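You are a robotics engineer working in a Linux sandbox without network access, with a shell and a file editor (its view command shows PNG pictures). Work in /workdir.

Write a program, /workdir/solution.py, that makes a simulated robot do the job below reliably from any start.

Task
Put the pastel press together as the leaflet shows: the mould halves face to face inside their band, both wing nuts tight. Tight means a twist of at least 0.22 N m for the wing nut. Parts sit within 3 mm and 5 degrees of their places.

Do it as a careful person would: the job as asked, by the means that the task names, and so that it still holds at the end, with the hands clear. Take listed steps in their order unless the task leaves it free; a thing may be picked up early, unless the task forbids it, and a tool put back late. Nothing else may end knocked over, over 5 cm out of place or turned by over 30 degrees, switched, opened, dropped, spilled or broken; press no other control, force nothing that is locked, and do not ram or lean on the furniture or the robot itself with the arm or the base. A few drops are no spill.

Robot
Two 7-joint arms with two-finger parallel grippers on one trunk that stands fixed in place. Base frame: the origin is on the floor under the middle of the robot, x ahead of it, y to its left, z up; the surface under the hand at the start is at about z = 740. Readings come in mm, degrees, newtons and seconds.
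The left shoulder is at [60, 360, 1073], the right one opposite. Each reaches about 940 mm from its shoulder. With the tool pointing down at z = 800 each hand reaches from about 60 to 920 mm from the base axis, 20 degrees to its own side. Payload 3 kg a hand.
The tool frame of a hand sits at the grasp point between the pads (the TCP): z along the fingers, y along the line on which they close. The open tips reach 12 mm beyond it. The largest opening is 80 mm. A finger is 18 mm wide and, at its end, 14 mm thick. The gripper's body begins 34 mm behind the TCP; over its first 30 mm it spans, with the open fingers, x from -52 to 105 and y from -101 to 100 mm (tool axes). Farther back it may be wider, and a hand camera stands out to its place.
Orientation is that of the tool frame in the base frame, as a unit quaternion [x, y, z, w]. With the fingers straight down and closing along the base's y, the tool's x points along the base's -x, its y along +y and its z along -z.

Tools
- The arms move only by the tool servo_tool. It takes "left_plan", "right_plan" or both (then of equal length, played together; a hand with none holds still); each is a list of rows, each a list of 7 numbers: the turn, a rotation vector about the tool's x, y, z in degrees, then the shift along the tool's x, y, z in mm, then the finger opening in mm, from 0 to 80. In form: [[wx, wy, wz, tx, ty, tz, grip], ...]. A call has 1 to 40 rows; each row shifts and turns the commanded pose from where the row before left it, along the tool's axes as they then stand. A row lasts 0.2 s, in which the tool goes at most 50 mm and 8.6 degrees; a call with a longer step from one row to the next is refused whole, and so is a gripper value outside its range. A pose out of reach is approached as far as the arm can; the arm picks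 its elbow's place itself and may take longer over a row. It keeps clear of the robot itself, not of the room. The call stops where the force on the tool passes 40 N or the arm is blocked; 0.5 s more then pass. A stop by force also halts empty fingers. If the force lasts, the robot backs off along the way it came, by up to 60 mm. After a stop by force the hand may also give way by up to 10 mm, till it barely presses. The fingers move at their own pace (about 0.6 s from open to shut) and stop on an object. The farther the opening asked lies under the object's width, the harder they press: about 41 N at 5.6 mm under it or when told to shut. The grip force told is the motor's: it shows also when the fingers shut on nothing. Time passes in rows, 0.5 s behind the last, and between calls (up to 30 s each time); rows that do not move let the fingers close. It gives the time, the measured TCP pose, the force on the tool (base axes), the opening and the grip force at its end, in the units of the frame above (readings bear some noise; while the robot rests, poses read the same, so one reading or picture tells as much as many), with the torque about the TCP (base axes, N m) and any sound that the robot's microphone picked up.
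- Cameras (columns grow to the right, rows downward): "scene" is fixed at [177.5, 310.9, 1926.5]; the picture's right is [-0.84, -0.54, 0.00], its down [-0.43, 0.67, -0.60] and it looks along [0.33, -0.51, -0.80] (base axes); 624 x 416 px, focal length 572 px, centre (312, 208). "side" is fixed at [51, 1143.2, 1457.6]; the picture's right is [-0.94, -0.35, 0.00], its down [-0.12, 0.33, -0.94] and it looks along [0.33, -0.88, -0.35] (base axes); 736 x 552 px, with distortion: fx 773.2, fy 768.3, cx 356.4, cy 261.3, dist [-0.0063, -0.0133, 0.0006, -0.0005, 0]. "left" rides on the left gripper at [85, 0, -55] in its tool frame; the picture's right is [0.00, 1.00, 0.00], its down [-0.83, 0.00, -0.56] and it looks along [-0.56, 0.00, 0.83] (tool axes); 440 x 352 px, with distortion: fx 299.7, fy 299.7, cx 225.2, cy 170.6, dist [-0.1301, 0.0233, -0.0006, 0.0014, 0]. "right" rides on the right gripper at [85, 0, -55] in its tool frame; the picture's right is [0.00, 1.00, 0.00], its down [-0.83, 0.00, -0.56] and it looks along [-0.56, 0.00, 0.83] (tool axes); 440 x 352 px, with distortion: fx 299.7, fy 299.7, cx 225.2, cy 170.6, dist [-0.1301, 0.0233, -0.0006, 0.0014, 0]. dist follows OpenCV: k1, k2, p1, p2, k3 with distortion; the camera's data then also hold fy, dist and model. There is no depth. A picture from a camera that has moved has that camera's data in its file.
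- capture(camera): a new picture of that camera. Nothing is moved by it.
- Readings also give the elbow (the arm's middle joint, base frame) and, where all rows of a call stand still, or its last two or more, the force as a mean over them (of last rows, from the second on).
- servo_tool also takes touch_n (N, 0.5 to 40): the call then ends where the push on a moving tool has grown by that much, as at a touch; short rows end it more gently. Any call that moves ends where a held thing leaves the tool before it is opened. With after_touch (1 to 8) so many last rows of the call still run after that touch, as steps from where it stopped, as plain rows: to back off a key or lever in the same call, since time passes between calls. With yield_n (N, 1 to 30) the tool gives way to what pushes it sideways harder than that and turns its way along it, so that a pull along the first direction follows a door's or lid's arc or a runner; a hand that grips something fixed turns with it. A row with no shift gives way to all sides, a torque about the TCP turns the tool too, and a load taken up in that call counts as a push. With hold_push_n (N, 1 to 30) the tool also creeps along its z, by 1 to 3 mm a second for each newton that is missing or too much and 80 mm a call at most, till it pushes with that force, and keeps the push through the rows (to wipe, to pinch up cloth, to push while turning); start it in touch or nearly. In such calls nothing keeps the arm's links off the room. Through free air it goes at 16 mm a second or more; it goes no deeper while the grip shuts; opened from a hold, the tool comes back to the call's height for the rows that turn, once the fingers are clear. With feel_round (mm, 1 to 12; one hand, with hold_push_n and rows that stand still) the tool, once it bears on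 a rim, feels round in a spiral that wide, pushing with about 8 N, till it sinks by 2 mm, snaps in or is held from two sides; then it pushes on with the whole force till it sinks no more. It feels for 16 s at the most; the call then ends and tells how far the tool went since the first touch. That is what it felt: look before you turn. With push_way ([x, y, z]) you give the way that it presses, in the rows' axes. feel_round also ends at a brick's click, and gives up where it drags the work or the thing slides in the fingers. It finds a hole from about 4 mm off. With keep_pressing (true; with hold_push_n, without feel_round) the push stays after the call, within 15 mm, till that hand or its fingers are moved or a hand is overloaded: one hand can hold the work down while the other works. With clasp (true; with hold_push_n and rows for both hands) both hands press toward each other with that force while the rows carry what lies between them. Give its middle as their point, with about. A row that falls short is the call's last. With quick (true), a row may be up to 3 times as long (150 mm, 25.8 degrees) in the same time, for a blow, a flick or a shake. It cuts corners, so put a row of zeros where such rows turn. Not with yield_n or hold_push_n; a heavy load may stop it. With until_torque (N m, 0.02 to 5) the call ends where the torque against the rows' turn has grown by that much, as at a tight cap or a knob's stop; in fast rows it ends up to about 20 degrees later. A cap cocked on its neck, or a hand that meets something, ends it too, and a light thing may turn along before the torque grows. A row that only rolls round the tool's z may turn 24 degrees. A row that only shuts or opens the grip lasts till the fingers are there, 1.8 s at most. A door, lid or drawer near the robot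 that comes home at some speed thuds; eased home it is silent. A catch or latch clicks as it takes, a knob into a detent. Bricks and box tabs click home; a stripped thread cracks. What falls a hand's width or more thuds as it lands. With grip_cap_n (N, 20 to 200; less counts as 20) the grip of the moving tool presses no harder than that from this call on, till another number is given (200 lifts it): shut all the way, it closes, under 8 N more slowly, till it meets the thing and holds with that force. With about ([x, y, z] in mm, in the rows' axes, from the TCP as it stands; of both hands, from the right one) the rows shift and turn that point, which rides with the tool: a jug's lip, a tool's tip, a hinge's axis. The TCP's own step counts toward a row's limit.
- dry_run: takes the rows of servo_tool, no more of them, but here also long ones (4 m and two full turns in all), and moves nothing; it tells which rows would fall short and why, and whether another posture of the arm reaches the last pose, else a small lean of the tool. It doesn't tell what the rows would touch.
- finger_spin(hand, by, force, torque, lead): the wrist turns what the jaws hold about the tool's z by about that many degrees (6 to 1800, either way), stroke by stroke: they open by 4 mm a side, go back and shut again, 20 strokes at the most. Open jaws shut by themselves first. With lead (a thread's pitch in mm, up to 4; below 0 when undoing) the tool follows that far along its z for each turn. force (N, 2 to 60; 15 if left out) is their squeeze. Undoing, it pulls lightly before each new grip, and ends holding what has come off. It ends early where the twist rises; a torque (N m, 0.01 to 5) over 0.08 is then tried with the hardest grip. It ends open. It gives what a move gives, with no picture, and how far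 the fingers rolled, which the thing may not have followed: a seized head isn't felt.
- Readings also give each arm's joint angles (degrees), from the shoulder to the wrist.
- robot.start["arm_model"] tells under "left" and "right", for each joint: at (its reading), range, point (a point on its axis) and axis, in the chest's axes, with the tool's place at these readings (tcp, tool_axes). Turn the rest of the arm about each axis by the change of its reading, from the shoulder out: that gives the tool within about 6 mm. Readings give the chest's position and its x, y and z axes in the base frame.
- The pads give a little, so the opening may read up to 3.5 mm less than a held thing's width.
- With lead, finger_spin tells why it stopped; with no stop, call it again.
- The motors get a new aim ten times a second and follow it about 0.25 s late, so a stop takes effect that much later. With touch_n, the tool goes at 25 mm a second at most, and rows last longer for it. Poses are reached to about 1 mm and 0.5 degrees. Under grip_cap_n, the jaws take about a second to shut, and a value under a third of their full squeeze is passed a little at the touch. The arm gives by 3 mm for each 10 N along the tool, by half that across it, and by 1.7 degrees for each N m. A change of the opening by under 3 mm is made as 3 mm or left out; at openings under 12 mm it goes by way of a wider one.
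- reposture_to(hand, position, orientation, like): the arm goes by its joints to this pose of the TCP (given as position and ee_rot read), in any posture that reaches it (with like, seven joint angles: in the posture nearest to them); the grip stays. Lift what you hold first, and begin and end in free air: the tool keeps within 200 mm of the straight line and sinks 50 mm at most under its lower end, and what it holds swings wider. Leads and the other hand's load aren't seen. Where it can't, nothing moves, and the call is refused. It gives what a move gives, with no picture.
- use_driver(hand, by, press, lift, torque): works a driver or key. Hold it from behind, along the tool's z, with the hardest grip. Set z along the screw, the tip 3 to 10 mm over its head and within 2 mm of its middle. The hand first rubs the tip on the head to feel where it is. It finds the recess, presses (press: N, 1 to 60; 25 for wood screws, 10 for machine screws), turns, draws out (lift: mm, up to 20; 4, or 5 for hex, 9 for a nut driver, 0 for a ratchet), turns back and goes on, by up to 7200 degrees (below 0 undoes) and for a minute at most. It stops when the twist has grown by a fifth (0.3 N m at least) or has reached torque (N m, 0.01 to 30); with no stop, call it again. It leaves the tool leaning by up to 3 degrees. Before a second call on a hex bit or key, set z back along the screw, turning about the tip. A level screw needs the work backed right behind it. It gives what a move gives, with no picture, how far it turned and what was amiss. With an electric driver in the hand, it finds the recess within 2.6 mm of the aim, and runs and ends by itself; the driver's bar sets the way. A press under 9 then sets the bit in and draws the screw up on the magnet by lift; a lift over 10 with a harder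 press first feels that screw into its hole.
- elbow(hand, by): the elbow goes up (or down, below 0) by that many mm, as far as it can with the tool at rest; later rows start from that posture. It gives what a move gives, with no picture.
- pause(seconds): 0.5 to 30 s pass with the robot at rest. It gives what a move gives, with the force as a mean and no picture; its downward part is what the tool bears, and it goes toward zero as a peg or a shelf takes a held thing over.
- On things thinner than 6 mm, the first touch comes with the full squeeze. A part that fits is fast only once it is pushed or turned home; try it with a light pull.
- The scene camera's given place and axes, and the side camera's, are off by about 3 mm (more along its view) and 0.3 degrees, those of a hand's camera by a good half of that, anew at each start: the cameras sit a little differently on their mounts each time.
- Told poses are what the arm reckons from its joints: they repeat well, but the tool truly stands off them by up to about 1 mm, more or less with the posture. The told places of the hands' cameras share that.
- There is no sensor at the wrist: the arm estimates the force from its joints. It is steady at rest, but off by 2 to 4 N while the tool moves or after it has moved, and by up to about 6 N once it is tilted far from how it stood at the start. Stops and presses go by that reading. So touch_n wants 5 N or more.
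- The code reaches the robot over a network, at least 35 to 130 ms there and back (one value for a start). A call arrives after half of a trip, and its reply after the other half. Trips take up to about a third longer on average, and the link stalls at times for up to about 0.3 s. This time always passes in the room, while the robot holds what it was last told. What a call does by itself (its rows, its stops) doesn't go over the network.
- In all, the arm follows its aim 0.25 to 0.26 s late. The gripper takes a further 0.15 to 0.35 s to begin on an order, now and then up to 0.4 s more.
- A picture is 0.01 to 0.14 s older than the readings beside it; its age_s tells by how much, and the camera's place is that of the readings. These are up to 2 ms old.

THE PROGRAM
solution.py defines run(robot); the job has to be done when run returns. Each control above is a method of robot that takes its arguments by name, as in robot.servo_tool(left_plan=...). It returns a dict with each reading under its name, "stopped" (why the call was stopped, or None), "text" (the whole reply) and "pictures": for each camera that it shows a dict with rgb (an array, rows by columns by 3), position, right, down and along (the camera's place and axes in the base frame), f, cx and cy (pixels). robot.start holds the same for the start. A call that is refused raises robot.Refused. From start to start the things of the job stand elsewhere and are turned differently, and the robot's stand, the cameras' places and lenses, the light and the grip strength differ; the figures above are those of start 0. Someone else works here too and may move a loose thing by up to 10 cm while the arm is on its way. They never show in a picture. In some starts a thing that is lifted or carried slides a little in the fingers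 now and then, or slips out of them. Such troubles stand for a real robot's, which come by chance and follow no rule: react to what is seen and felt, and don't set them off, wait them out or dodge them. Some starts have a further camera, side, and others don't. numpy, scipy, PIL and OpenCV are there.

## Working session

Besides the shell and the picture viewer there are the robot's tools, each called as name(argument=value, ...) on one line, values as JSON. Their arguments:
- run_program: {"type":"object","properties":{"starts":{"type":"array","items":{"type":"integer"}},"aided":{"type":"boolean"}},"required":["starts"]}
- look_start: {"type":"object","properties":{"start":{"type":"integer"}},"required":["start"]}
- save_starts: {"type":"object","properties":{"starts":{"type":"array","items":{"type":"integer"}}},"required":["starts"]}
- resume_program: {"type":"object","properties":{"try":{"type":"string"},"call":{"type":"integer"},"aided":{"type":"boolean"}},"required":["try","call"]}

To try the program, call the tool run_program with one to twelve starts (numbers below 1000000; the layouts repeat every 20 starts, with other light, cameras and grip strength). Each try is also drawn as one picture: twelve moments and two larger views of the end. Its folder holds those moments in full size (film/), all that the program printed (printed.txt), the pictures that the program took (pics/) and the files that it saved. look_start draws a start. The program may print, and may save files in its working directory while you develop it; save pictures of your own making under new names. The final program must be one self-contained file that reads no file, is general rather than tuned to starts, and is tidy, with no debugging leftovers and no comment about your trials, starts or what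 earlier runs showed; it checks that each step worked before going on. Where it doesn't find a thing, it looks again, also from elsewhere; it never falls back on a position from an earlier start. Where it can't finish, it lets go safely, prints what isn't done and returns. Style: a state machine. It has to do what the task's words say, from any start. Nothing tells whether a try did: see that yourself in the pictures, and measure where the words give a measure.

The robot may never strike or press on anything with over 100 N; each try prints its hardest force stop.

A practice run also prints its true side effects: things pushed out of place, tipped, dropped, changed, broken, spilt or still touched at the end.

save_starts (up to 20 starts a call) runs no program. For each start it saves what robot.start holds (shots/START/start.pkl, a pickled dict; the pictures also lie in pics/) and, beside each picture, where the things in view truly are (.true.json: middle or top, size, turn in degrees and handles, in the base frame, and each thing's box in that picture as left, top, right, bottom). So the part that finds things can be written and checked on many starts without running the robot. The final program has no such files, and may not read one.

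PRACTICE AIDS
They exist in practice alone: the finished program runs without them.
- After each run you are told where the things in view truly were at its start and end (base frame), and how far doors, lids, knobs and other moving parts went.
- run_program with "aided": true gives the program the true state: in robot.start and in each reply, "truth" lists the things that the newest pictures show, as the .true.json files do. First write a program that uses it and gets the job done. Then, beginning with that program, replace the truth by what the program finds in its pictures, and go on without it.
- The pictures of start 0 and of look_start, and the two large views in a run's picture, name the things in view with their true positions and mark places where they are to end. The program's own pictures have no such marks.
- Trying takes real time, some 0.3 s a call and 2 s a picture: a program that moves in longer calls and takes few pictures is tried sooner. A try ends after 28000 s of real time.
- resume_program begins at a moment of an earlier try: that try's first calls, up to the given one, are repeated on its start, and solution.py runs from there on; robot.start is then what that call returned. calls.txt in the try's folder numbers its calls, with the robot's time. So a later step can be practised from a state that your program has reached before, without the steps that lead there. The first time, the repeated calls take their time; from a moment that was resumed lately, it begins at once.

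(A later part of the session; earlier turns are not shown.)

```bash
cd /workdir && ls && ls src dev && wc -l src/*.py && cat src/a_head.py src/b_geom.py src/c_parts.py
```

```text
dev
pics
runs
shots
solution.py
src
start0
tmp
dev:
arm0.py
chk.py
dbg.py
det.py
dims.py
ex1.py
ex10.py
ex11.py
ex12.py
ex13.py
ex14.py
ex2.py
ex3.py
ex4.py
ex5.py
ex6.py
ex7.py
ex8.py
ex9.py
fing.py
geo.py
hull.py
lg.sh
lib0.py
log.py
mk.sh
models.py
mont.py
show.py
st.py
t1.py

src:
a_head.py
b_geom.py
c_parts.py
d_view.py
e_bench.py
f_arm.py
g_find.py
   15 src/a_head.py
  185 src/b_geom.py
  153 src/c_parts.py
  181 src/d_view.py
   60 src/e_bench.py
  200 src/f_arm.py
   54 src/g_find.py
  848 total
"""Assemble the pastel press: mould halves, band, guide, three plungers, bar and two wing nuts.

Parts are found by fitting their edge models to the hand cameras' pictures. Grips and paths are
checked against arm reach and against everything known on the bench. A state machine takes the
leaflet's steps in order, and looks at the result of each before it goes on.
Lengths are in mm, angles in degrees, forces in newtons.
"""
import itertools
from functools import cache, cached_property
from typing import NamedTuple

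import cv2
import numpy as np
from scipy.spatial.transform import Rotation


# ---------------------------------------------------------------------------------- poses

X, Y, Z = np.eye(3)
DOWN = np.diag([-1.0, 1.0, -1.0])


def turn(axis, degrees):
    return Rotation.from_rotvec(np.radians(degrees) * np.asarray(axis, float)).as_matrix()


def pose(p=(0, 0, 0), R=np.eye(3)):
    T = np.eye(4)
    T[:3, :3], T[:3, 3] = R, p
    return T


def inv(T):
    return pose(-T[:3, :3].T @ T[:3, 3], T[:3, :3].T)


def apply(T, points):
    return np.asarray(points, float) @ T[:3, :3].T + T[:3, 3]


def shifted(T, by):
    return pose(T[:3, 3] + by, T[:3, :3])


def unit(v):
    return v / np.maximum(np.linalg.norm(v, axis=-1, keepdims=True), 1e-9)


def rotvec(R):
    return Rotation.from_matrix(R).as_rotvec(degrees=True)


def angle(a, b):
    return np.degrees(np.arccos(np.clip(unit(a) @ unit(b), -1, 1)))


def heading(v):
    return np.degrees(np.arctan2(v[1], v[0]))


def wrap(degrees, period=360):
    return (degrees + period / 2) % period - period / 2


def swing(a, b):
    """The least rotation that takes direction a to direction b."""
    return turn(unit(np.cross(a, b)), angle(a, b))


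def downward(yaw, lean=(0, 0, 0)):
    """Tool axes: fingers down, turned about the vertical, then leaned by a rotation vector."""
    return turn(lean, 1) @ turn(Z, yaw) @ DOWN


def apart(A, B):
    """Distance and angle between two poses."""
    return np.linalg.norm(A[:3, 3] - B[:3, 3]), np.linalg.norm(rotvec(A[:3, :3].T @ B[:3, :3]))


# ---------------------------------------------------------------------------------- shapes

def prism(outline, lo, hi, axis=2):
    """Planes (normal, offset) of a convex outline drawn out along an axis."""
    across = [k for k in range(3) if k != axis]
    outline = np.array(outline, float)
    side = unit(np.roll(outline, -1, 0) - outline)[:, ::-1] * [1, -1]
    side *= np.sign(np.sum(side * (outline - outline.mean(0)), 1))[:, None]
    planes = np.zeros((len(outline) + 2, 4))
    planes[:-2, across], planes[:-2, 3] = side, np.sum(side * outline, 1)
    planes[-2:, axis], planes[-2:, 3] = (-1, 1), (-lo, hi)
    return planes


def oblong(x0, x1, y0, y1):
    return [(x0, y0), (x1, y0), (x1, y1), (x0, y1)]


def arc(x, y, r, start=0, end=360, pieces=24):
    a = np.radians(np.linspace(start, end, pieces + 1))
    return np.stack([x + r * np.cos(a), y + r * np.sin(a)], 1)


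def box(x0, x1, y0, y1, z0, z1):
    return prism(oblong(x0, x1, y0, y1), z0, z1)


def rod(x, y, r, z0, z1):
    return prism(arc(x, y, r, pieces=16)[:-1], z0, z1)


def at(outline, level, axis=2, closed=True):
    """A flat outline as a line in space."""
    line = np.insert(np.array(outline, float), axis, level, axis=1)
    return np.vstack([line, line[:1]]) if closed else line


def cage(outline, lo, hi, axis=2):
    """All edges of a prism."""
    a, b = at(outline, lo, axis), at(outline, hi, axis)
    return [a, b] + [np.array(pair) for pair in zip(a[:-1], b[:-1])]


def rims(x, y, r, *levels):
    return [at(arc(x, y, r), z, closed=False) for z in levels]


def sample(lines, pitch):
    """Evenly spread points on the lines, and the lines' directions there."""
    points, tangents = [np.zeros((0, 3))], [np.zeros((0, 3))]
    for line in lines:
        line = np.array(line, float)
        step = np.diff(line, axis=0)
        ends = np.concatenate([[0], np.cumsum(np.linalg.norm(step, axis=1))])
        n = max(1, round(ends[-1] / pitch))
        s = (np.arange(n) + 0.5) * ends[-1] / n
        k = np.searchsorted(ends, s) - 1
        points.append(line[k] + unit(step[k]) * (s - ends[k])[:, None])
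        tangents.append(unit(step[k]))
    return np.vstack(points), np.vstack(tangents)


def stacked(blocks):
    most = max(len(b) for b in blocks)
    return np.array([np.resize(b, (most, 4)) for b in blocks])


class Shape:
    """Convex solids less convex cuts, with the edges and round sides that a picture shows."""

    def __init__(self, solids, cuts=(), lines=(), rounds=(), pitch=3.0):
        self.solids = stacked(solids)
        self.cuts = stacked(cuts) if len(cuts) else None
        self.points, self.tangents = sample(lines, pitch)
        rings = [(x, y, z, r) for x, y, r, z0, z1 in rounds
                 for z in np.arange(z0 + pitch / 2, z1, pitch)]
        self.rings = np.array(rings, float).reshape(-1, 4)
        walls = [self.rings[:, :3] + self.rings[:, 3:] * v for v in (X, Y, -X, -Y)]
        self.cloud = np.vstack([self.points] + walls)
        self.middle = (self.cloud.min(0) + self.cloud.max(0)) / 2 if len(self.cloud) else np.zeros(3)
        self.radius = np.linalg.norm(self.cloud - self.middle, axis=1).max(initial=0)

    def distance(self, points):
        """A lower bound of the points' distance from the shape, below zero inside it."""
        def nearest(blocks):
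            return (np.tensordot(points, blocks[..., :3], (1, 2)) - blocks[..., 3]).max(2).min(1)
        d = nearest(self.solids)
        return d if self.cuts is None else np.maximum(d, -nearest(self.cuts))

    def hides(self, points, eye):
        """Which of the points the shape hides from the eye."""
        way = eye - points
        length = np.linalg.norm(way, axis=1)
        way = way / length[:, None]

        def span(blocks, grow):
            room = blocks[..., 3] + grow - np.tensordot(points, blocks[..., :3], (1, 2))
            rate = np.tensordot(way, blocks[..., :3], (1, 2))
            t = room / np.where(np.abs(rate) < 1e-9, 1e-9, rate)
            return (np.where(rate <= -1e-9, t, 0).max(2).clip(0),
                    np.where(rate > -1e-9, t, length[:, None, None]).min(2))
        enter, leave = span(self.solids, -0.15)
        hit = leave > enter
        if self.cuts is not None:
            a, b = span(self.cuts, 0.25)
            hit &= ~((a[:, None] <= enter[..., None]) & (b[:, None] >= leave[..., None])).any(2)
        return hit.any(1)

    def outline(self, eye):
        """The edge points that an eye sees, and the edges' directions, in the shape's own axes."""
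        centre, r = self.rings[:, :3], self.rings[:, 3:]
        toward = (eye - centre) * [1, 1, 0]
        cos = r / np.maximum(np.linalg.norm(toward, axis=1, keepdims=True), 1e-6)
        outside = cos[:, 0] < 0.7
        toward, sin = unit(toward), np.sqrt(1 - np.minimum(cos, 1) ** 2)
        sides = [(centre + r * (cos * toward + s * sin * np.cross(Z, toward)))[outside] for s in (1, -1)]
        points = np.vstack([self.points] + sides)
        tangents = np.vstack([self.tangents, np.tile(Z, (2 * outside.sum(), 1))])
        seen = ~self.hides(points, eye)
        return points[seen], tangents[seen]



# ---------------------------------------------------------------------------------- the kit

# Each part is drawn upright, on its own origin; the bed's x runs through its studs.
STUDS, BORES = (-70, 70), (-31, 0, 31)
STUD_TOP, POCKET_FLOOR, BOARD_THICKNESS = 122, 8, 11


def half_shape():
    profile = [(0, 0), (22, 0), (22, 26), (18, 26), (18, 57.3), (16.2, 60), (0, 60)]
    face = np.vstack([[(-49, 0)], *(arc(x, 0, 8.5, 180, 0, 12) for x in BORES), [(49, 0)]])
    lines = [at(profile, x, 0, False) for x in (-49, 49)] + [at(face, z, closed=False) for z in (0, 60)]
    lines += [[(-49, y, z), (49, y, z)] for y, z in profile[1:-1]]
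    lines += [[(x, 0, 0), (x, 0, 60)] for x in [-49, 49] + [b + r for b in BORES for r in (-8.5, 8.5)]]
    solids = [box(-49, 49, 0, 22, 0, 26), prism([(0, 0), (18, 0), *profile[4:]], -49, 49, 0)]
    return Shape(solids, [rod(x, 0, 8.5, -1, 61) for x in BORES], lines)


def band_shape():
    lines = cage(oblong(-54.5, 54.5, -23.5, 23.5), 0, 18) + cage(oblong(-50.3, 50.3, -19.5, 19.5), 0, 18)
    return Shape([box(-54.5, 54.5, -23.5, 23.5, 0, 18)], [box(-50.3, 50.3, -19.5, 19.5, -1, 19)], lines)


def plate_shape(width, height, holes):
    outline = oblong(-84, 84, -width / 2, width / 2)
    lines = cage(outline, 0, height) + [rim for x, r in holes for rim in rims(x, 0, r, 0, height)]
    return Shape([prism(outline, 0, height)], [rod(x, 0, r, -1, height + 1) for x, r in holes], lines)


def plunger_shape():
    rounds = [(0, 0, 8.25, 0, 34), (0, 0, 12.25, 34, 49.2)]
    lines = rims(0, 0, 8.25, 0) + rims(0, 0, 12.25, 34) + rims(0, 0, 11.2, 50.2)
    return Shape([rod(*r) for r in rounds] + [rod(0, 0, 11.2, 30, 50.2), rod(0, 0, 8.25, 0, 40)], [], lines, rounds, 2.0)


def nut_shape():
    wing = np.array([(8.7, 2.3), (13, 3), (21, 11.1), (22, 19), (18, 23.3), (11.9, 21.2), (7.3, 11.3)])
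    wings = [wing, wing * [-1, 1]]
    lines = rims(0, 0, 8.8, 0, 11.3) + rims(0, 0, 4.2, 0, 11.3)
    lines += [at(w, y, 1, False) for w in wings for y in (-2, 2)]
    solids = [rod(0, 0, 8.8, 0, 11.3)] + [prism(w, -2, 2, 1) for w in wings]
    return Shape(solids, [rod(0, 0, 4.2, -1, 12)], lines, [(0, 0, 8.8, 0, 11.3)], 1.5)


def bed_shape():
    studs = [(x, 0, 3.9, 14, STUD_TOP) for x in STUDS]
    lines = [at(oblong(-90, 90, -45, 45), 14), at(oblong(-50, 50, -23, 23), 14)]
    lines += [rim for x in STUDS for rim in rims(x, 0, 3.9, STUD_TOP)]
    solids = [box(-90, 90, -45, 45, 0, 14)] + [rod(*stud) for stud in studs]
    return Shape(solids, [box(-50, 50, -23, 23, POCKET_FLOOR, 15)], lines, studs)


def leaflet_shape():
    return Shape([prism([(0, 0), (134, 265), (193, 0)], -210, 210, 0)], [],
                 [[(-210, 134, 265), (-210, 0, 0), (210, 0, 0), (210, 134, 265)]], pitch=5.0)


def blocks(*prisms, pitch=6.0):
    """A shape that only has to be kept clear of, from the arguments of its prisms."""
    return Shape([prism(*p) for p in prisms], [], [line for p in prisms for line in cage(*p)], pitch=pitch)


# The board carries the bed's cleats, two rests for the guide and three sockets. In the bed's axes:
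BOARD = oblong(-380, 380, -220, 100)
GROUND = Shape([prism(BOARD, -BOARD_THICKNESS, 0), box(-1500, 1500, -1000, 1000, -60, -BOARD_THICKNESS)])
FITTINGS = [blocks((oblong(-100, 100, -22, 22), 0, 7), (oblong(-44, 44, -56, 56), 0, 7)),
            blocks(*((oblong(x - 6, x + 6, -160, -130), 0, 7.5) for x in (-52, 52))),
            blocks(*((arc(x, 45, 14, pieces=8)[:-1], 0, 14) for x in (190, 255, 320)))]
CLOTH = blocks(([(110, -11), (118, 55), (175, 125), (300, 125), (300, -11)], -230, -110, 0),
               ([(125, -11), (175, 65), (300, 65), (300, -11)], -300, -80, 0), pitch=12.0)

# The edges of an open finger as the hand's own camera sees them, in the tool's axes.
FINGER_EDGES = np.array([
    [(9.13, 49.30, 7.00), (9.23, 49.30, -5.00)], [(7.44, 47.02, 10.43), (7.28, 41.04, 10.44)],
    [(8.00, 47.93, -6.35), (-6.00, 47.94, -6.32)], [(-8.18, 45.92, -6.01), (-9.25, 41.17, -5.32)],
    [(8.89, 54.33, 7.00), (8.89, 54.44, -4.70)], [(9.10, 55.87, -6.61), (9.80, 61.25, -15.78)],
    [(-8.89, 48.52, -7.07), (-9.37, 52.33, -13.80)], [(9.21, 48.24, -6.87), (10.15, 54.97, -18.51)]])
FINGERS = Shape([box(-20, 20, -100, 100, -200, -100)], [], [*FINGER_EDGES, *FINGER_EDGES * [1, -1, 1]], pitch=1.5)
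HOUSING = blocks(([(-22, -33), (22, -33), (33, -110), (-33, -110)], -103, 103, 1),
                 (oblong(-54, -20, -83, -43), -18, 18, 1),
                 ([(97, -47), (72, -62), (91, -85), (114, -69)], -18, 18, 1),
                 ([(28, -99), (31, -88), (85, -67), (88, -78)], -6, 6, 1),
                 (arc(0, 0, 50, pieces=8)[:-1], -250, -108), pitch=9.0)


@cache
def jaws(opening):
    profiles = [np.array([(0, 12), (14.4, 12), (14.4, -7), (0, -7)]),
                np.array([(7, -7), (16, -7), (27, -22), (27, -34), (7, -34)])]
    return blocks(*(((p + [opening / 2, 0]) * [side, 1], -half, half, 0)
                    for p, half in zip(profiles, (9, 10.5)) for side in (1, -1)), pitch=4.0)


class Grip(NamedTuple):
    """The tool's pose in a part's axes, the part's width between the pads, and how second-rate it is."""
    tool: np.ndarray
    width: float
    cost: float


def grips(points, width, yaw=0, tilts=(0,), leans=(0,), depths=(3,), cost=0.0):
    """Grips on points of a part. The tool tilts about the line on which it closes and leans across
    it; depth is how far the point lies beyond the TCP. Earlier points and depths are preferred."""
    found = []
    for (i, point), (k, depth), tilt, lean, flip in itertools.product(
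            enumerate(points), enumerate(depths), tilts, leans, (0, 180)):
        R = downward(yaw) @ turn(Y, tilt) @ turn(X, lean) @ turn(Z, flip)
        found.append(Grip(pose(point - depth * R[:, 2], R), width, cost + 2 * i + 3 * k + 2 * abs(lean)))
    return found


def both_ways(*values):
    return sorted({*values, *(-v for v in values)}, key=abs)


def flipped(height):
    """The poses in which a plate or frame is the same as before."""
    return [pose([0, 0, height * (R[2, 2] < 0)], R) for R in (np.eye(3), turn(Z, 180), turn(X, 180), turn(Y, 180))]


class Kind(NamedTuple):
    """A sort of part: seats are its poses in the finished press, twins the turns that leave it
    alike, and stances the ways in which it may lie about."""
    name: str
    shape: Shape
    seats: list
    twins: list
    stances: list
    grips: list


UPRIGHT, ON_SIDE = np.eye(3), turn(X, 90)
ALL_ROUND = [pose(R=turn(Z, a)) for a in range(0, 360, 15)]

BED = Kind("bed", bed_shape(), [], ALL_ROUND[::12], [UPRIGHT], [])
LEAFLET = Kind("leaflet", leaflet_shape(), [], [pose()], [UPRIGHT], [])
HALF = Kind("mould half", half_shape(), [pose([0, 0, POCKET_FLOOR], turn(Z, a)) for a in (180, 0)],
            [pose()], [UPRIGHT],
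            grips([(x, 9, 51) for x in both_ways(15.5, 42)], 18, 0, both_ways(0, 12, 25, 38), both_ways(0, 8, 15)))
BAND = Kind("band", band_shape(), [pose([0, 0, 34])], flipped(18), [UPRIGHT],
            grips([(x, 0, 11) for x in both_ways(0, 15, 25)], 47, 0, both_ways(0, 10, 20), depths=(4, 7)))
GUIDE = Kind("guide", plate_shape(36, 10, [(x, 4.6) for x in STUDS] + [(x, 8.6) for x in BORES]),
             [pose([0, 0, 68])], flipped(10), [UPRIGHT],
             grips([(x, 0, 5) for x in both_ways(0, 12, 24)], 36, 0, both_ways(0, 10), depths=(8, 9)))
PLUNGER = Kind("plunger", plunger_shape(), [pose([x, 0, 44]) for x in BORES], ALL_ROUND[:12],
               [UPRIGHT, turn(X, 83)],
               grips([(0, 0, 43)], 24, 0, both_ways(0, 10, 20, 30, 40, 50, 60, 70, 80, 90), depths=(4, 7)))
BAR = Kind("bar", plate_shape(26, 14, [(x, 4.6) for x in STUDS]), [pose([0, 0, 94])], flipped(14), [UPRIGHT],
           grips([(x, 0, 8) for x in both_ways(0, 12, 24)], 26, 0, both_ways(0, 10), depths=(6, 8)))
NUT = Kind("wing nut", nut_shape(), [pose([x, 0, 108]) for x in STUDS], ALL_ROUND[::12], [UPRIGHT, ON_SIDE @ turn(Z, 17), ON_SIDE @ turn(Z, -17)],
           grips([(0, 0, 16)], 44, 90, both_ways(0, 10, 20, 30, 40, 50, 60, 70, 80, 90), depths=(3, 5.5, 8)))
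KIT = [HALF, BAND, GUIDE, PLUNGER, BAR, NUT]
```

```bash
cd /workdir && cat src/d_view.py src/e_bench.py
```

```text
# ---------------------------------------------------------------------------------- seeing

FAINT_EDGE = 0.018
TWELVE = arc(0, 0, 1, 0, 165, 11)


def told_frame(picture):
    axes = np.array([picture[k] for k in ("right", "down", "along")], float).T
    return pose(picture["position"], Rotation.from_matrix(axes).as_matrix())


class View:
    """A picture with its camera; frame is the camera's pose (right, down, along)."""

    def __init__(self, picture, frame=None, blockers=()):
        self.frame = told_frame(picture) if frame is None else frame
        self.blockers = list(blockers)
        self.focal = np.array([picture["f"], picture.get("fy", picture["f"])])
        self.centre = np.array([picture["cx"], picture["cy"]])
        self.dist = np.array(picture.get("dist", np.zeros(5)), float)
        self.rgb = cv2.GaussianBlur(picture["rgb"].astype(np.float32), (0, 0), 0.6)
        self.size = np.array(self.rgb.shape[1::-1])
        grey = self.rgb.mean(2)
        smooth = cv2.GaussianBlur(self.rgb, (0, 0), 0.8)
        mixed = np.dstack([grey, 1.6 * (smooth[..., 0] - smooth[..., 2]),
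                           1.6 * (smooth[..., 0] - smooth[..., 1])])
        level = cv2.GaussianBlur(grey, (0, 0), 6)[..., None] + 25
        self.gx, self.gy = (cv2.Scharr(mixed, -1, *d) / (32 * level) for d in ((1, 0), (0, 1)))

    @property
    def eye(self):
        return self.frame[:3, 3]

    def project(self, points):
        c = (points - self.eye) @ self.frame[:3, :3]
        depth = np.maximum(c[..., 2], 1.0)
        x, y = (c[..., 0] / depth).clip(-1.6, 1.6), (c[..., 1] / depth).clip(-1.6, 1.6)
        k1, k2, p1, p2 = self.dist[:4]
        r2 = x * x + y * y
        k = 1 + r2 * (k1 + k2 * r2)
        return np.stack([x * k + 2 * p1 * x * y + p2 * (r2 + 2 * x * x),
                         y * k + 2 * p2 * x * y + p1 * (r2 + 2 * y * y)], -1) * self.focal + self.centre

    def inside(self, pixels, border=3):
        return ((pixels >= border) & (pixels < self.size - 1 - border)).all(-1)

    def read(self, image, pixels):
        """The image's values at pixels given as rows x columns x 2."""
        return cv2.remap(image, pixels.astype(np.float32), None, cv2.INTER_LINEAR,
                         borderMode=cv2.BORDER_REPLICATE)

    def edges(self, shape, T, others=()):
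        """The shape's edge points that should show in this picture, and their directions."""
        points, tangents = shape.outline(apply(inv(T), self.eye))
        world = apply(T, points)
        seen = self.inside(self.project(world))
        for other, place in [*others, *self.blockers]:
            if seen.any():
                back = inv(place)
                seen[seen] = ~other.hides(apply(back, world[seen]), apply(back, self.eye))
        return points[seen], tangents[seen]

    def normals(self, world, tangents):
        """Where edge points fall in the picture, and the directions across their edges."""
        pixels = self.project(world)
        along = unit(self.project(world + 0.3 * tangents) - pixels)
        return pixels, along[..., ::-1] * [1, -1]

    def strength(self, pixels, normal, offsets):
        """How sharp an edge runs the expected way, at offsets across each expected edge."""
        spots = pixels[:, None] + offsets[None, :, None] * normal[:, None]
        nx, ny = normal[:, 0, None, None], normal[:, 1, None, None]
        side = normal[:, None, ::-1] * [1, -1]
        gx, gy = (sum(self.read(g, spots + s * side) for s in (-1, 0, 1)) / 3 for g in (self.gx, self.gy))
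        across = np.sum((gx * nx + gy * ny) ** 2, 2)
        return np.sqrt(across) * (across / (np.sum(gx * gx + gy * gy, 2) + 1e-9)) ** 2

    @cached_property
    def tensor(self):
        return [cv2.GaussianBlur(np.sum(a * b, 2), (0, 0), 1.0)
                for a, b in ((self.gx, self.gx), (self.gx, self.gy), (self.gy, self.gy))]

    def edge_map(self, c, s):
        """How surely an edge runs near each pixel, across the direction (c, s)."""
        xx, xy, yy = self.tensor
        across = (c * c * xx + 2 * c * s * xy + s * s * yy).astype(np.float32)
        sharp = across * (across / (xx + yy + 1e-9)) ** 6
        return cv2.GaussianBlur(sharp / (sharp + FAINT_EDGE ** 2), (0, 0), 0.8)

    @cached_property
    def evidence(self):
        """Edge maps for twelve directions in the picture."""
        return np.array([self.edge_map(c, s) for c, s in TWELVE])

    @cached_property
    def level_evidence(self):
        """Edge maps for level edges of twelve headings, and a last map that is 0 on the fingers."""
        x, y = np.meshgrid(*((np.arange(n) - c) / f for n, c, f in zip(self.size, self.centre, self.focal)))
        free = np.ones(x.shape, np.float32)
        for shape, T in self.blockers:
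            for side in (1, -1):
                finger = apply(T, shape.cloud[shape.cloud[:, 1] * side > 0])
                cv2.fillConvexPoly(free, cv2.convexHull(self.project(finger).astype(np.int32)), 0)
        free = cv2.erode(free, np.ones((7, 7)))
        maps = []
        for dx, dy, dz in TWELVE @ self.frame[:2, :3]:
            normal = unit(np.dstack([dy - y * dz, x * dz - dx]))
            maps.append(cv2.dilate(self.edge_map(normal[..., 0], normal[..., 1]), np.ones((3, 3))) * free)
        return maps + [free]

    def score(self, pixels, normal):
        """The mean evidence for sets of edge points (sets x points x 2) with common directions."""
        way = np.rint(np.arctan2(normal[:, 1], normal[:, 0]) * 12 / np.pi).astype(int) % 12
        u, v = np.moveaxis(np.rint(pixels).astype(int).clip(0, self.size - 1), -1, 0)
        return self.evidence[way, v, u].mean(-1)


def match_edges(view, pixels, normal, reach):
    """For each expected edge point: the offset in pixels to the edge seen, and its weight."""
    offsets = np.arange(-np.ceil(2 * reach + 1), np.ceil(2 * reach + 1) + 0.1, 0.5)
    s = view.strength(pixels, normal, offsets)
    left, mid, right = s[:, :-2], s[:, 1:-1], s[:, 2:]
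    peak = (mid > left) & (mid >= right)
    where = offsets[1:-1] + 0.25 * (right - left) / np.maximum(2 * mid - left - right, 1e-9) * peak
    sure = mid ** 2 / (mid ** 2 + FAINT_EDGE ** 2)
    merit = peak * sure * mid ** 0.3 * np.exp(-0.5 * (where / reach) ** 2)
    rows, best = np.arange(len(s)), merit.argmax(1)
    offset = where[rows, best]
    return offset, (peak * sure)[rows, best] / (1 + (offset / reach) ** 2) ** 2


def fit(shape, T, views, others=(), stiff=(0,) * 6, axes=np.eye(3), reaches=(4, 3, 2, 1.5, 1, 1)):
    """Move a pose till the shape's edges lie on those in the pictures.

    stiff holds it to where it began: weights for shifts along and turns about the given axes.
    """
    first, both = T, np.kron(np.eye(2), axes)
    spring = both @ np.diag(stiff) @ both.T
    for k, reach in enumerate(reaches):
        if k % 2 == 0:
            seen = [view.edges(shape, T, others) for view in views]
        pivot = apply(T, shape.middle)
        H = np.diag([0.05] * 3 + [0.05 * (shape.radius / 57) ** 2] * 3)
        g = np.zeros(6)
        for view, (points, tangents) in zip(views, seen):
            if len(points) < 6:
                continue
            world = apply(T, points)
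            pixels, normal = view.normals(world, tangents @ T[:3, :3].T)
            offset, weight = match_edges(view, pixels, normal, reach)
            slide = np.stack([np.sum((view.project(world + 0.1 * a) - pixels) * normal, 1) * 10
                              for a in (X, Y, Z)], 1)
            J = np.hstack([slide, np.radians(np.cross(world - pivot, slide))])
            H += J.T @ (J * weight[:, None])
            g += J.T @ (weight * offset)
        miss = np.concatenate([apply(first, shape.middle) - pivot, rotvec(first[:3, :3] @ T[:3, :3].T)])
        step = np.linalg.solve(H + spring, g + spring @ miss)
        T = pose(pivot + step[:3], turn(step[3:], 1)) @ pose(-pivot) @ T
    return T


def support(shape, T, view, others=()):
    """The share of the shape's visible edge points that the picture bears out, and their count."""
    points, tangents = view.edges(shape, T, others)
    if len(points) < 6:
        return 0.0, 0
    pixels, normal = view.normals(apply(T, points), tangents @ T[:3, :3].T)
    return match_edges(view, pixels, normal, 1.5)[1].mean(), len(points)



def true_mount(picture, told):
    """A hand camera's pose on its tool, from where it sees its own open fingers."""
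    view = View(picture, told)
    across, along = np.arange(-3.75, 3.8, 0.75), np.arange(-8, 8.1)
    shifts = np.array(list(itertools.product(across, across, along))) @ told[:3, :3].T
    normal = view.normals(FINGERS.points, FINGERS.tangents)[1]
    best = shifts[view.score(view.project(FINGERS.points + shifts[:, None]), normal).argmax()]
    T = fit(FINGERS, pose(best), [view], stiff=[0, 0, 0, 100, 100, 100], reaches=(2, 1.5, 1, 1, 1, 1))
    return inv(T) @ told if support(FINGERS, T, view)[0] > 0.5 else None


# ---------------------------------------------------------------------------------- the bench

class Part:
    """A thing on the bench; seat is its pose on the bed once it has been built in."""

    def __init__(self, kind, T):
        self.kind, self.pose, self.seat = kind, T, None

    @property
    def middle(self):
        return apply(self.pose, self.kind.shape.middle)

    @property
    def body(self):
        return self.kind.shape, self.pose


def clearance(bodies, obstacles):
    """The least distance between posed shapes of one list and those of another, up to 20 mm."""
    least = 20.0
    for body, T in bodies:
        middle, back = apply(T, body.middle), inv(T)
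        for shape, place in obstacles:
            there = back @ place
            if shape.distance(apply(inv(place), middle)[None])[0] > body.radius + least and shape.cuts is None:
                continue
            if len(shape.cloud):
                if np.linalg.norm(apply(place, shape.middle) - middle) > body.radius + shape.radius + least:
                    continue
                least = min(least, body.distance(apply(there, shape.cloud)).min())
            least = min(least, shape.distance(apply(inv(there), body.cloud)).min())
    return least


class Bench:
    """What is known of the things on the table."""

    def __init__(self):
        self.bed, self.parts = None, []

    def sights(self, *skip):
        return [part.body for part in self.parts if part not in skip]

    def obstacles(self, *skip):
        fixed = [] if self.bed is None else [(s, self.bed.pose) for s in (GROUND, CLOTH, *FITTINGS)]
        return fixed + self.sights(*skip)

    def level(self, point):
        """The height of the board, or of the table beside it."""
        x, y, _ = apply(inv(self.bed.pose), point)
        on_board = GROUND.distance(np.array([[x, y, -1]]))[0] < 0
        return self.bed.pose[2, 3] - BOARD_THICKNESS * (not on_board)

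    def resting(self, shape, R, point):
        """The pose of a shape that lies turned by R with its middle over a point."""
        place = np.asarray(point) - R @ shape.middle
        place[2] = self.level(point) - (shape.cloud @ R[2]).min()
        return pose(place, R)
```

```bash
cd /workdir && cat src/f_arm.py src/g_find.py
```

```text
# ---------------------------------------------------------------------------------- arms

def yaw_and_lean(R):
    leaned = swing(-Z, R[:, 2])
    return heading((leaned.T @ R @ DOWN)[:, 0]), rotvec(leaned)


def between(A, B, winding=0, step=35.0, turn_step=7.5):
    """Tool poses on the straight way from A to B; winding adds whole turns of yaw."""
    (yaw0, lean0), (yaw1, lean1) = yaw_and_lean(A[:3, :3]), yaw_and_lean(B[:3, :3])
    spin, way = wrap(yaw1 - yaw0) + 360 * winding, B[:3, 3] - A[:3, 3]
    swept = abs(spin) + np.linalg.norm(lean1 - lean0)
    n = int(max(1, np.ceil(np.linalg.norm(way) / step), np.ceil(swept / turn_step)))
    return [pose(A[:3, 3] + s * way, downward(yaw0 + s * spin, lean0 + s * (lean1 - lean0)))
            for s in np.arange(1, n + 1) / n]


class Kinematics:
    """One arm's joints, to tell beforehand which poses and paths it can follow."""

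    def __init__(self, start, side):
        model = start["arm_model"][side]
        chest = pose(start["chest position"], np.array(start["chest axes"]).T)
        self.zero, self.limits = np.array(model["at"]), np.array(model["range"])
        self.points = apply(chest, model["point"])
        self.axes = unit(np.array(model["axis"]) @ chest[:3, :3].T)
        axes = Rotation.from_matrix(np.array(model["tool_axes"]).T).as_matrix()
        self.tool = chest @ pose(model["tcp"], axes)
        self.shoulder = self.points[0]

    def forward(self, q):
        """The tool's pose, its Jacobian and the joints' places."""
        turns = Rotation.from_rotvec(self.axes * np.radians(q - self.zero)[:, None]).as_matrix()
        R, p, axes, points = np.eye(3), np.zeros(3), [], []
        for axis, point, Q in zip(self.axes, self.points, turns):
            axes.append(R @ axis)
            points.append(R @ point + p)
            R, p = R @ Q, p + R @ (point - Q @ point)
        T, axes, points = pose(p, R) @ self.tool, np.array(axes), np.array(points)
        return T, np.hstack([np.radians(np.cross(axes, T[:3, 3] - points)), 5 * axes]).T, points

    def solve(self, T, q, rounds=6):
        """Joint angles near q that reach the pose, or None."""
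        for _ in range(rounds):
            now, J, points = self.forward(q)
            miss = np.concatenate([T[:3, 3] - now[:3, 3], 5 * rotvec(T[:3, :3] @ now[:3, :3].T)])
            if np.linalg.norm(miss) < 1:
                stretch = np.linalg.norm(points[4] - self.shoulder)
                return q if stretch < 712 and q[3] > 30 else None
            step = J.T @ np.linalg.solve(J @ J.T + 0.02 * np.eye(6), miss)
            q = q + step * min(1, 25 / np.abs(step).max())
        return None

    def sound(self, q):
        """Whether a posture keeps off the joints' ends and off the stretched wrist."""
        if q is None:
            return False
        free = np.all((q > self.limits[:, 0] + 5) & (q < self.limits[:, 1] - 5))
        return bool(free and q[5] > 12 and abs(q[4]) < 110 and abs(q[2]) < 70)

    def posture(self, T):
        """The elbow-up posture that reaches the pose, or None."""
        wrist = T[:3, 3] - 207 * T[:3, 2] - self.shoulder
        if np.linalg.norm(wrist) > 805:
            return None
        q = np.array([heading(wrist) * np.sign(self.axes[0, 2]), 25, 0, 100, 0, 55, 0.0])
        now, J, _ = self.forward(q)
        spin = yaw_and_lean(T[:3, :3])[0] - yaw_and_lean(now[:3, :3])[0]
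        q[6] = spin * np.sign(J[5, 6])
        q = self.solve(T, q, 16)
        if q is not None:
            middle = self.limits[6].mean()
            q[6] = middle + wrap(q[6] - middle)
        return q if self.sound(q) else None

    def follow(self, path, q):
        """The posture at the path's end, or None where the arm can't follow it."""
        for T in path:
            q = self.solve(T, q)
            if q is None or np.any((q < self.limits[:, 0] + 2) | (q > self.limits[:, 1] - 2)):
                return None
        return q



MOUNT = pose([85, 0, -55], turn(Y, -34.24) @ turn(Z, 90))


class Setback(Exception):
    """A step didn't go as it should."""


def hand(T, opening):
    return [(HOUSING, T), (jaws(round(opening)), T)]


class Arm:
    """One arm with its camera. aim is the pose last commanded and tool the pose measured;
    held lists the parts in the fingers, each with its pose in the tool's axes."""

    def __init__(self, robot, side, bench):
        self.robot, self.side, self.bench = robot, side, bench
        self.kin = Kinematics(robot.start, side)
        self.held, self.opening = {}, 80.0
        self.read(robot.start)
        self.aim = self.tool
        self.mount = MOUNT
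        self.offset = (self.tool - told_frame(robot.start["pictures"][side]) @ inv(MOUNT))[:3, 3]

    def read(self, reply):
        def value(name):
            return np.array(reply[f"{self.side}_{name}"], float)
        self.place(pose(value("position"), Rotation.from_quat(value("ee_rot")).as_matrix()))
        self.force, self.torque = value("ft_force"), value("ft_torque")
        self.gap, self.joints = float(value("finger_gap")), value("joint angles")
        self.stopped = reply.get("stopped")

    def place(self, tool):
        self.tool = tool
        for part, T in self.held.items():
            part.pose = tool @ T

    def servo(self, path, **options):
        """Follow the poses; False if the move was stopped."""
        for k in range(0, len(path), 40):
            rows = []
            for T in path[k:k + 40]:
                step, self.aim = inv(self.aim) @ T, T
                rows.append([*map(float, rotvec(step[:3, :3])), *map(float, step[:3, 3]), float(self.opening)])
            self.read(self.robot.servo_tool(**{self.side + "_plan": rows}, **options))
            if self.stopped or apart(self.aim, self.tool)[0] > 4:
                self.aim = self.tool
                return False
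        return True

    def move(self, T, step=15.0, **options):
        return self.servo(between(self.aim, T, step=step) + [T], **options)

    def settle(self, T):
        """Work the last fraction of a millimetre out of the joints' friction."""
        for _ in range(4):
            miss = (self.tool - T)[:2, 3]
            if np.linalg.norm(miss) < 0.22 and apart(self.tool, T)[1] < 0.17:
                break
            self.aim = self.tool
            self.servo([T, T])
        self.aim = T

    def set_opening(self, opening):
        self.opening = opening
        self.servo([self.aim])

    def bodies(self, T):
        opening = self.gap if self.held else max(self.gap, self.opening)
        return hand(T, opening) + [(part.kind.shape, T @ H) for part, H in self.held.items()]

    def route(self, goal):
        """The lowest clear way to a pose: up, across and down. None if there is none."""
        obstacles = self.bench.obstacles(*self.held)

        def clear(path, room):
            return all(clearance(self.bodies(T), obstacles) > room for T in path)
        low, high = sorted((self.aim[2, 3], goal[2, 3]))
        for height in [low, *np.arange(high, max(high, 1010) + 30, 30)]:
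            a, b = (shifted(T, Z * max(0, height - T[2, 3])) for T in (self.aim, goal))
            up, down = between(self.aim, a, step=15), between(b, goal, step=15)
            for winding in (0, 1, -1):
                across = between(a, b, winding, step=25)
                path = up + [a] + across + [b] + down + [goal]
                if self.kin.sound(self.kin.follow(path, self.joints)):
                    if clear(across, 9) and clear(up[1:] + down, 1):
                        return path
                    break
        return None

    def travel(self, goal):
        path = self.route(goal)
        if path is None:
            raise Setback("there is no clear way")
        if not self.servo(path):
            raise Setback(f"the {self.side} arm was stopped on its way")

    def look(self):
        picture = self.robot.capture(camera=self.side)["pictures"][self.side]
        self.place(shifted(told_frame(picture) @ inv(MOUNT), self.offset))
        return View(picture, self.tool @ self.mount, [(jaws(round(self.gap)), self.tool)])

    def calibrate(self):
        picture = self.robot.capture(camera=self.side)["pictures"][self.side]
        mount = true_mount(picture, MOUNT)
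        if mount is not None:
            self.mount = mount
        return mount is not None

    def aimed_at(self, point, distance, yaw, slant):
        """The tool pose whose camera looks at a point, slanted from the vertical toward its yaw."""
        way = turn(Z, yaw) @ turn(Y, -slant) @ -Z
        R = downward(yaw, turn(Z, yaw) @ Y * (28 - slant))
        return pose(point - distance * way - R @ self.mount[:3, 3], R)


# ---------------------------------------------------------------------------------- finding

import os; CLUTTER=float(os.environ.get('CL',1))
class Overhead:
    """What several views show of level edges, gathered on a stack of planes above a patch of table."""
    CELL, RISE, PLANES, RIM = 3.0, 5.5, 16, 34

    def __init__(self, views, lo, hi, table):
        self.corner = np.array([*lo, table], float)
        self.count = np.ceil((np.asarray(hi) - lo) / self.CELL).astype(int)
        cells = np.moveaxis(np.mgrid[:self.count[0] + 2 * self.RIM, :self.count[1] + 2 * self.RIM, :1], 0, -1)
        grid = (cells[:, :, 0] - [self.RIM, self.RIM, 0]) * self.CELL + self.corner
        self.maps = np.zeros((self.PLANES, 13, *grid.shape[:2]), np.float32)
        for view, k in itertools.product(views, range(self.PLANES)):
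            pixels = view.project(grid + k * self.RISE * Z).astype(np.float32)
            for total, image in zip(self.maps[k], view.level_evidence):
                total += cv2.remap(image, pixels, None, cv2.INTER_LINEAR)
        self.maps = self.maps[:, :12] / (self.maps[:, 12:] + 0.3)
        self.maps -= CLUTTER * self.maps.mean(1, keepdims=True)

    def scores(self, points, tangents):
        """The mean evidence for a set of edge points, standing on each cell of the four lowest planes."""
        cells = np.rint(points / [self.CELL, self.CELL, self.RISE]).astype(int) + [self.RIM, self.RIM, 0]
        ways = np.rint(np.arctan2(tangents[:, 1], tangents[:, 0]) * 12 / np.pi).astype(int) % 12
        total = np.zeros((4, *self.count), np.float32)
        for (i, j, k), way in zip(cells, ways):
            total += self.maps[k:k + 4, way, i:i + self.count[0], j:j + self.count[1]]
        return total / len(cells)

    def candidates(self, kind, stance, most):
        """The likeliest poses of a part in one stance."""
        shape = kind.shape
        rest = pose(-stance @ shape.middle * [1, 1, 0] - Z * (shape.cloud @ stance[2]).min(), stance)
        points, tangents = shape.outline(apply(inv(rest), 350 * Z))
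        points, tangents = apply(rest, points), tangents @ stance.T
        usable = np.flatnonzero((np.abs(tangents[:, 2]) < 0.5) & (points[:, 2] < (self.PLANES - 4) * self.RISE))
        usable = usable[np.linspace(0, len(usable) - 1, 48).astype(int)]
        period = min([360] + [wrap(heading(T[:, 0]), 360) % 360 for T in kind.twins[1:] if T[2, 2] > 0 < stance[2, 2] - 0.9])
        best, yaws = np.zeros((2, 4, *self.count), np.float32)
        for yaw in np.arange(0, period, min(15, 260 / shape.radius)):
            R = turn(Z, yaw)
            score = self.scores(points[usable] @ R.T, tangents[usable] @ R.T)
            yaws[score > best] = yaw
            best = np.maximum(best, score)
        top, found = best.max(0), []
        for _ in range(most):
            i, j = np.unravel_index(top.argmax(), top.shape)
            k = best[:, i, j].argmax()
            place = self.corner + [i * self.CELL, j * self.CELL, k * self.RISE]
            found.append((top[i, j], pose(place, turn(Z, yaws[k, i, j])) @ rest))
            cv2.circle(top, (int(j), int(i)), 5, 0, -1)
        return found
```

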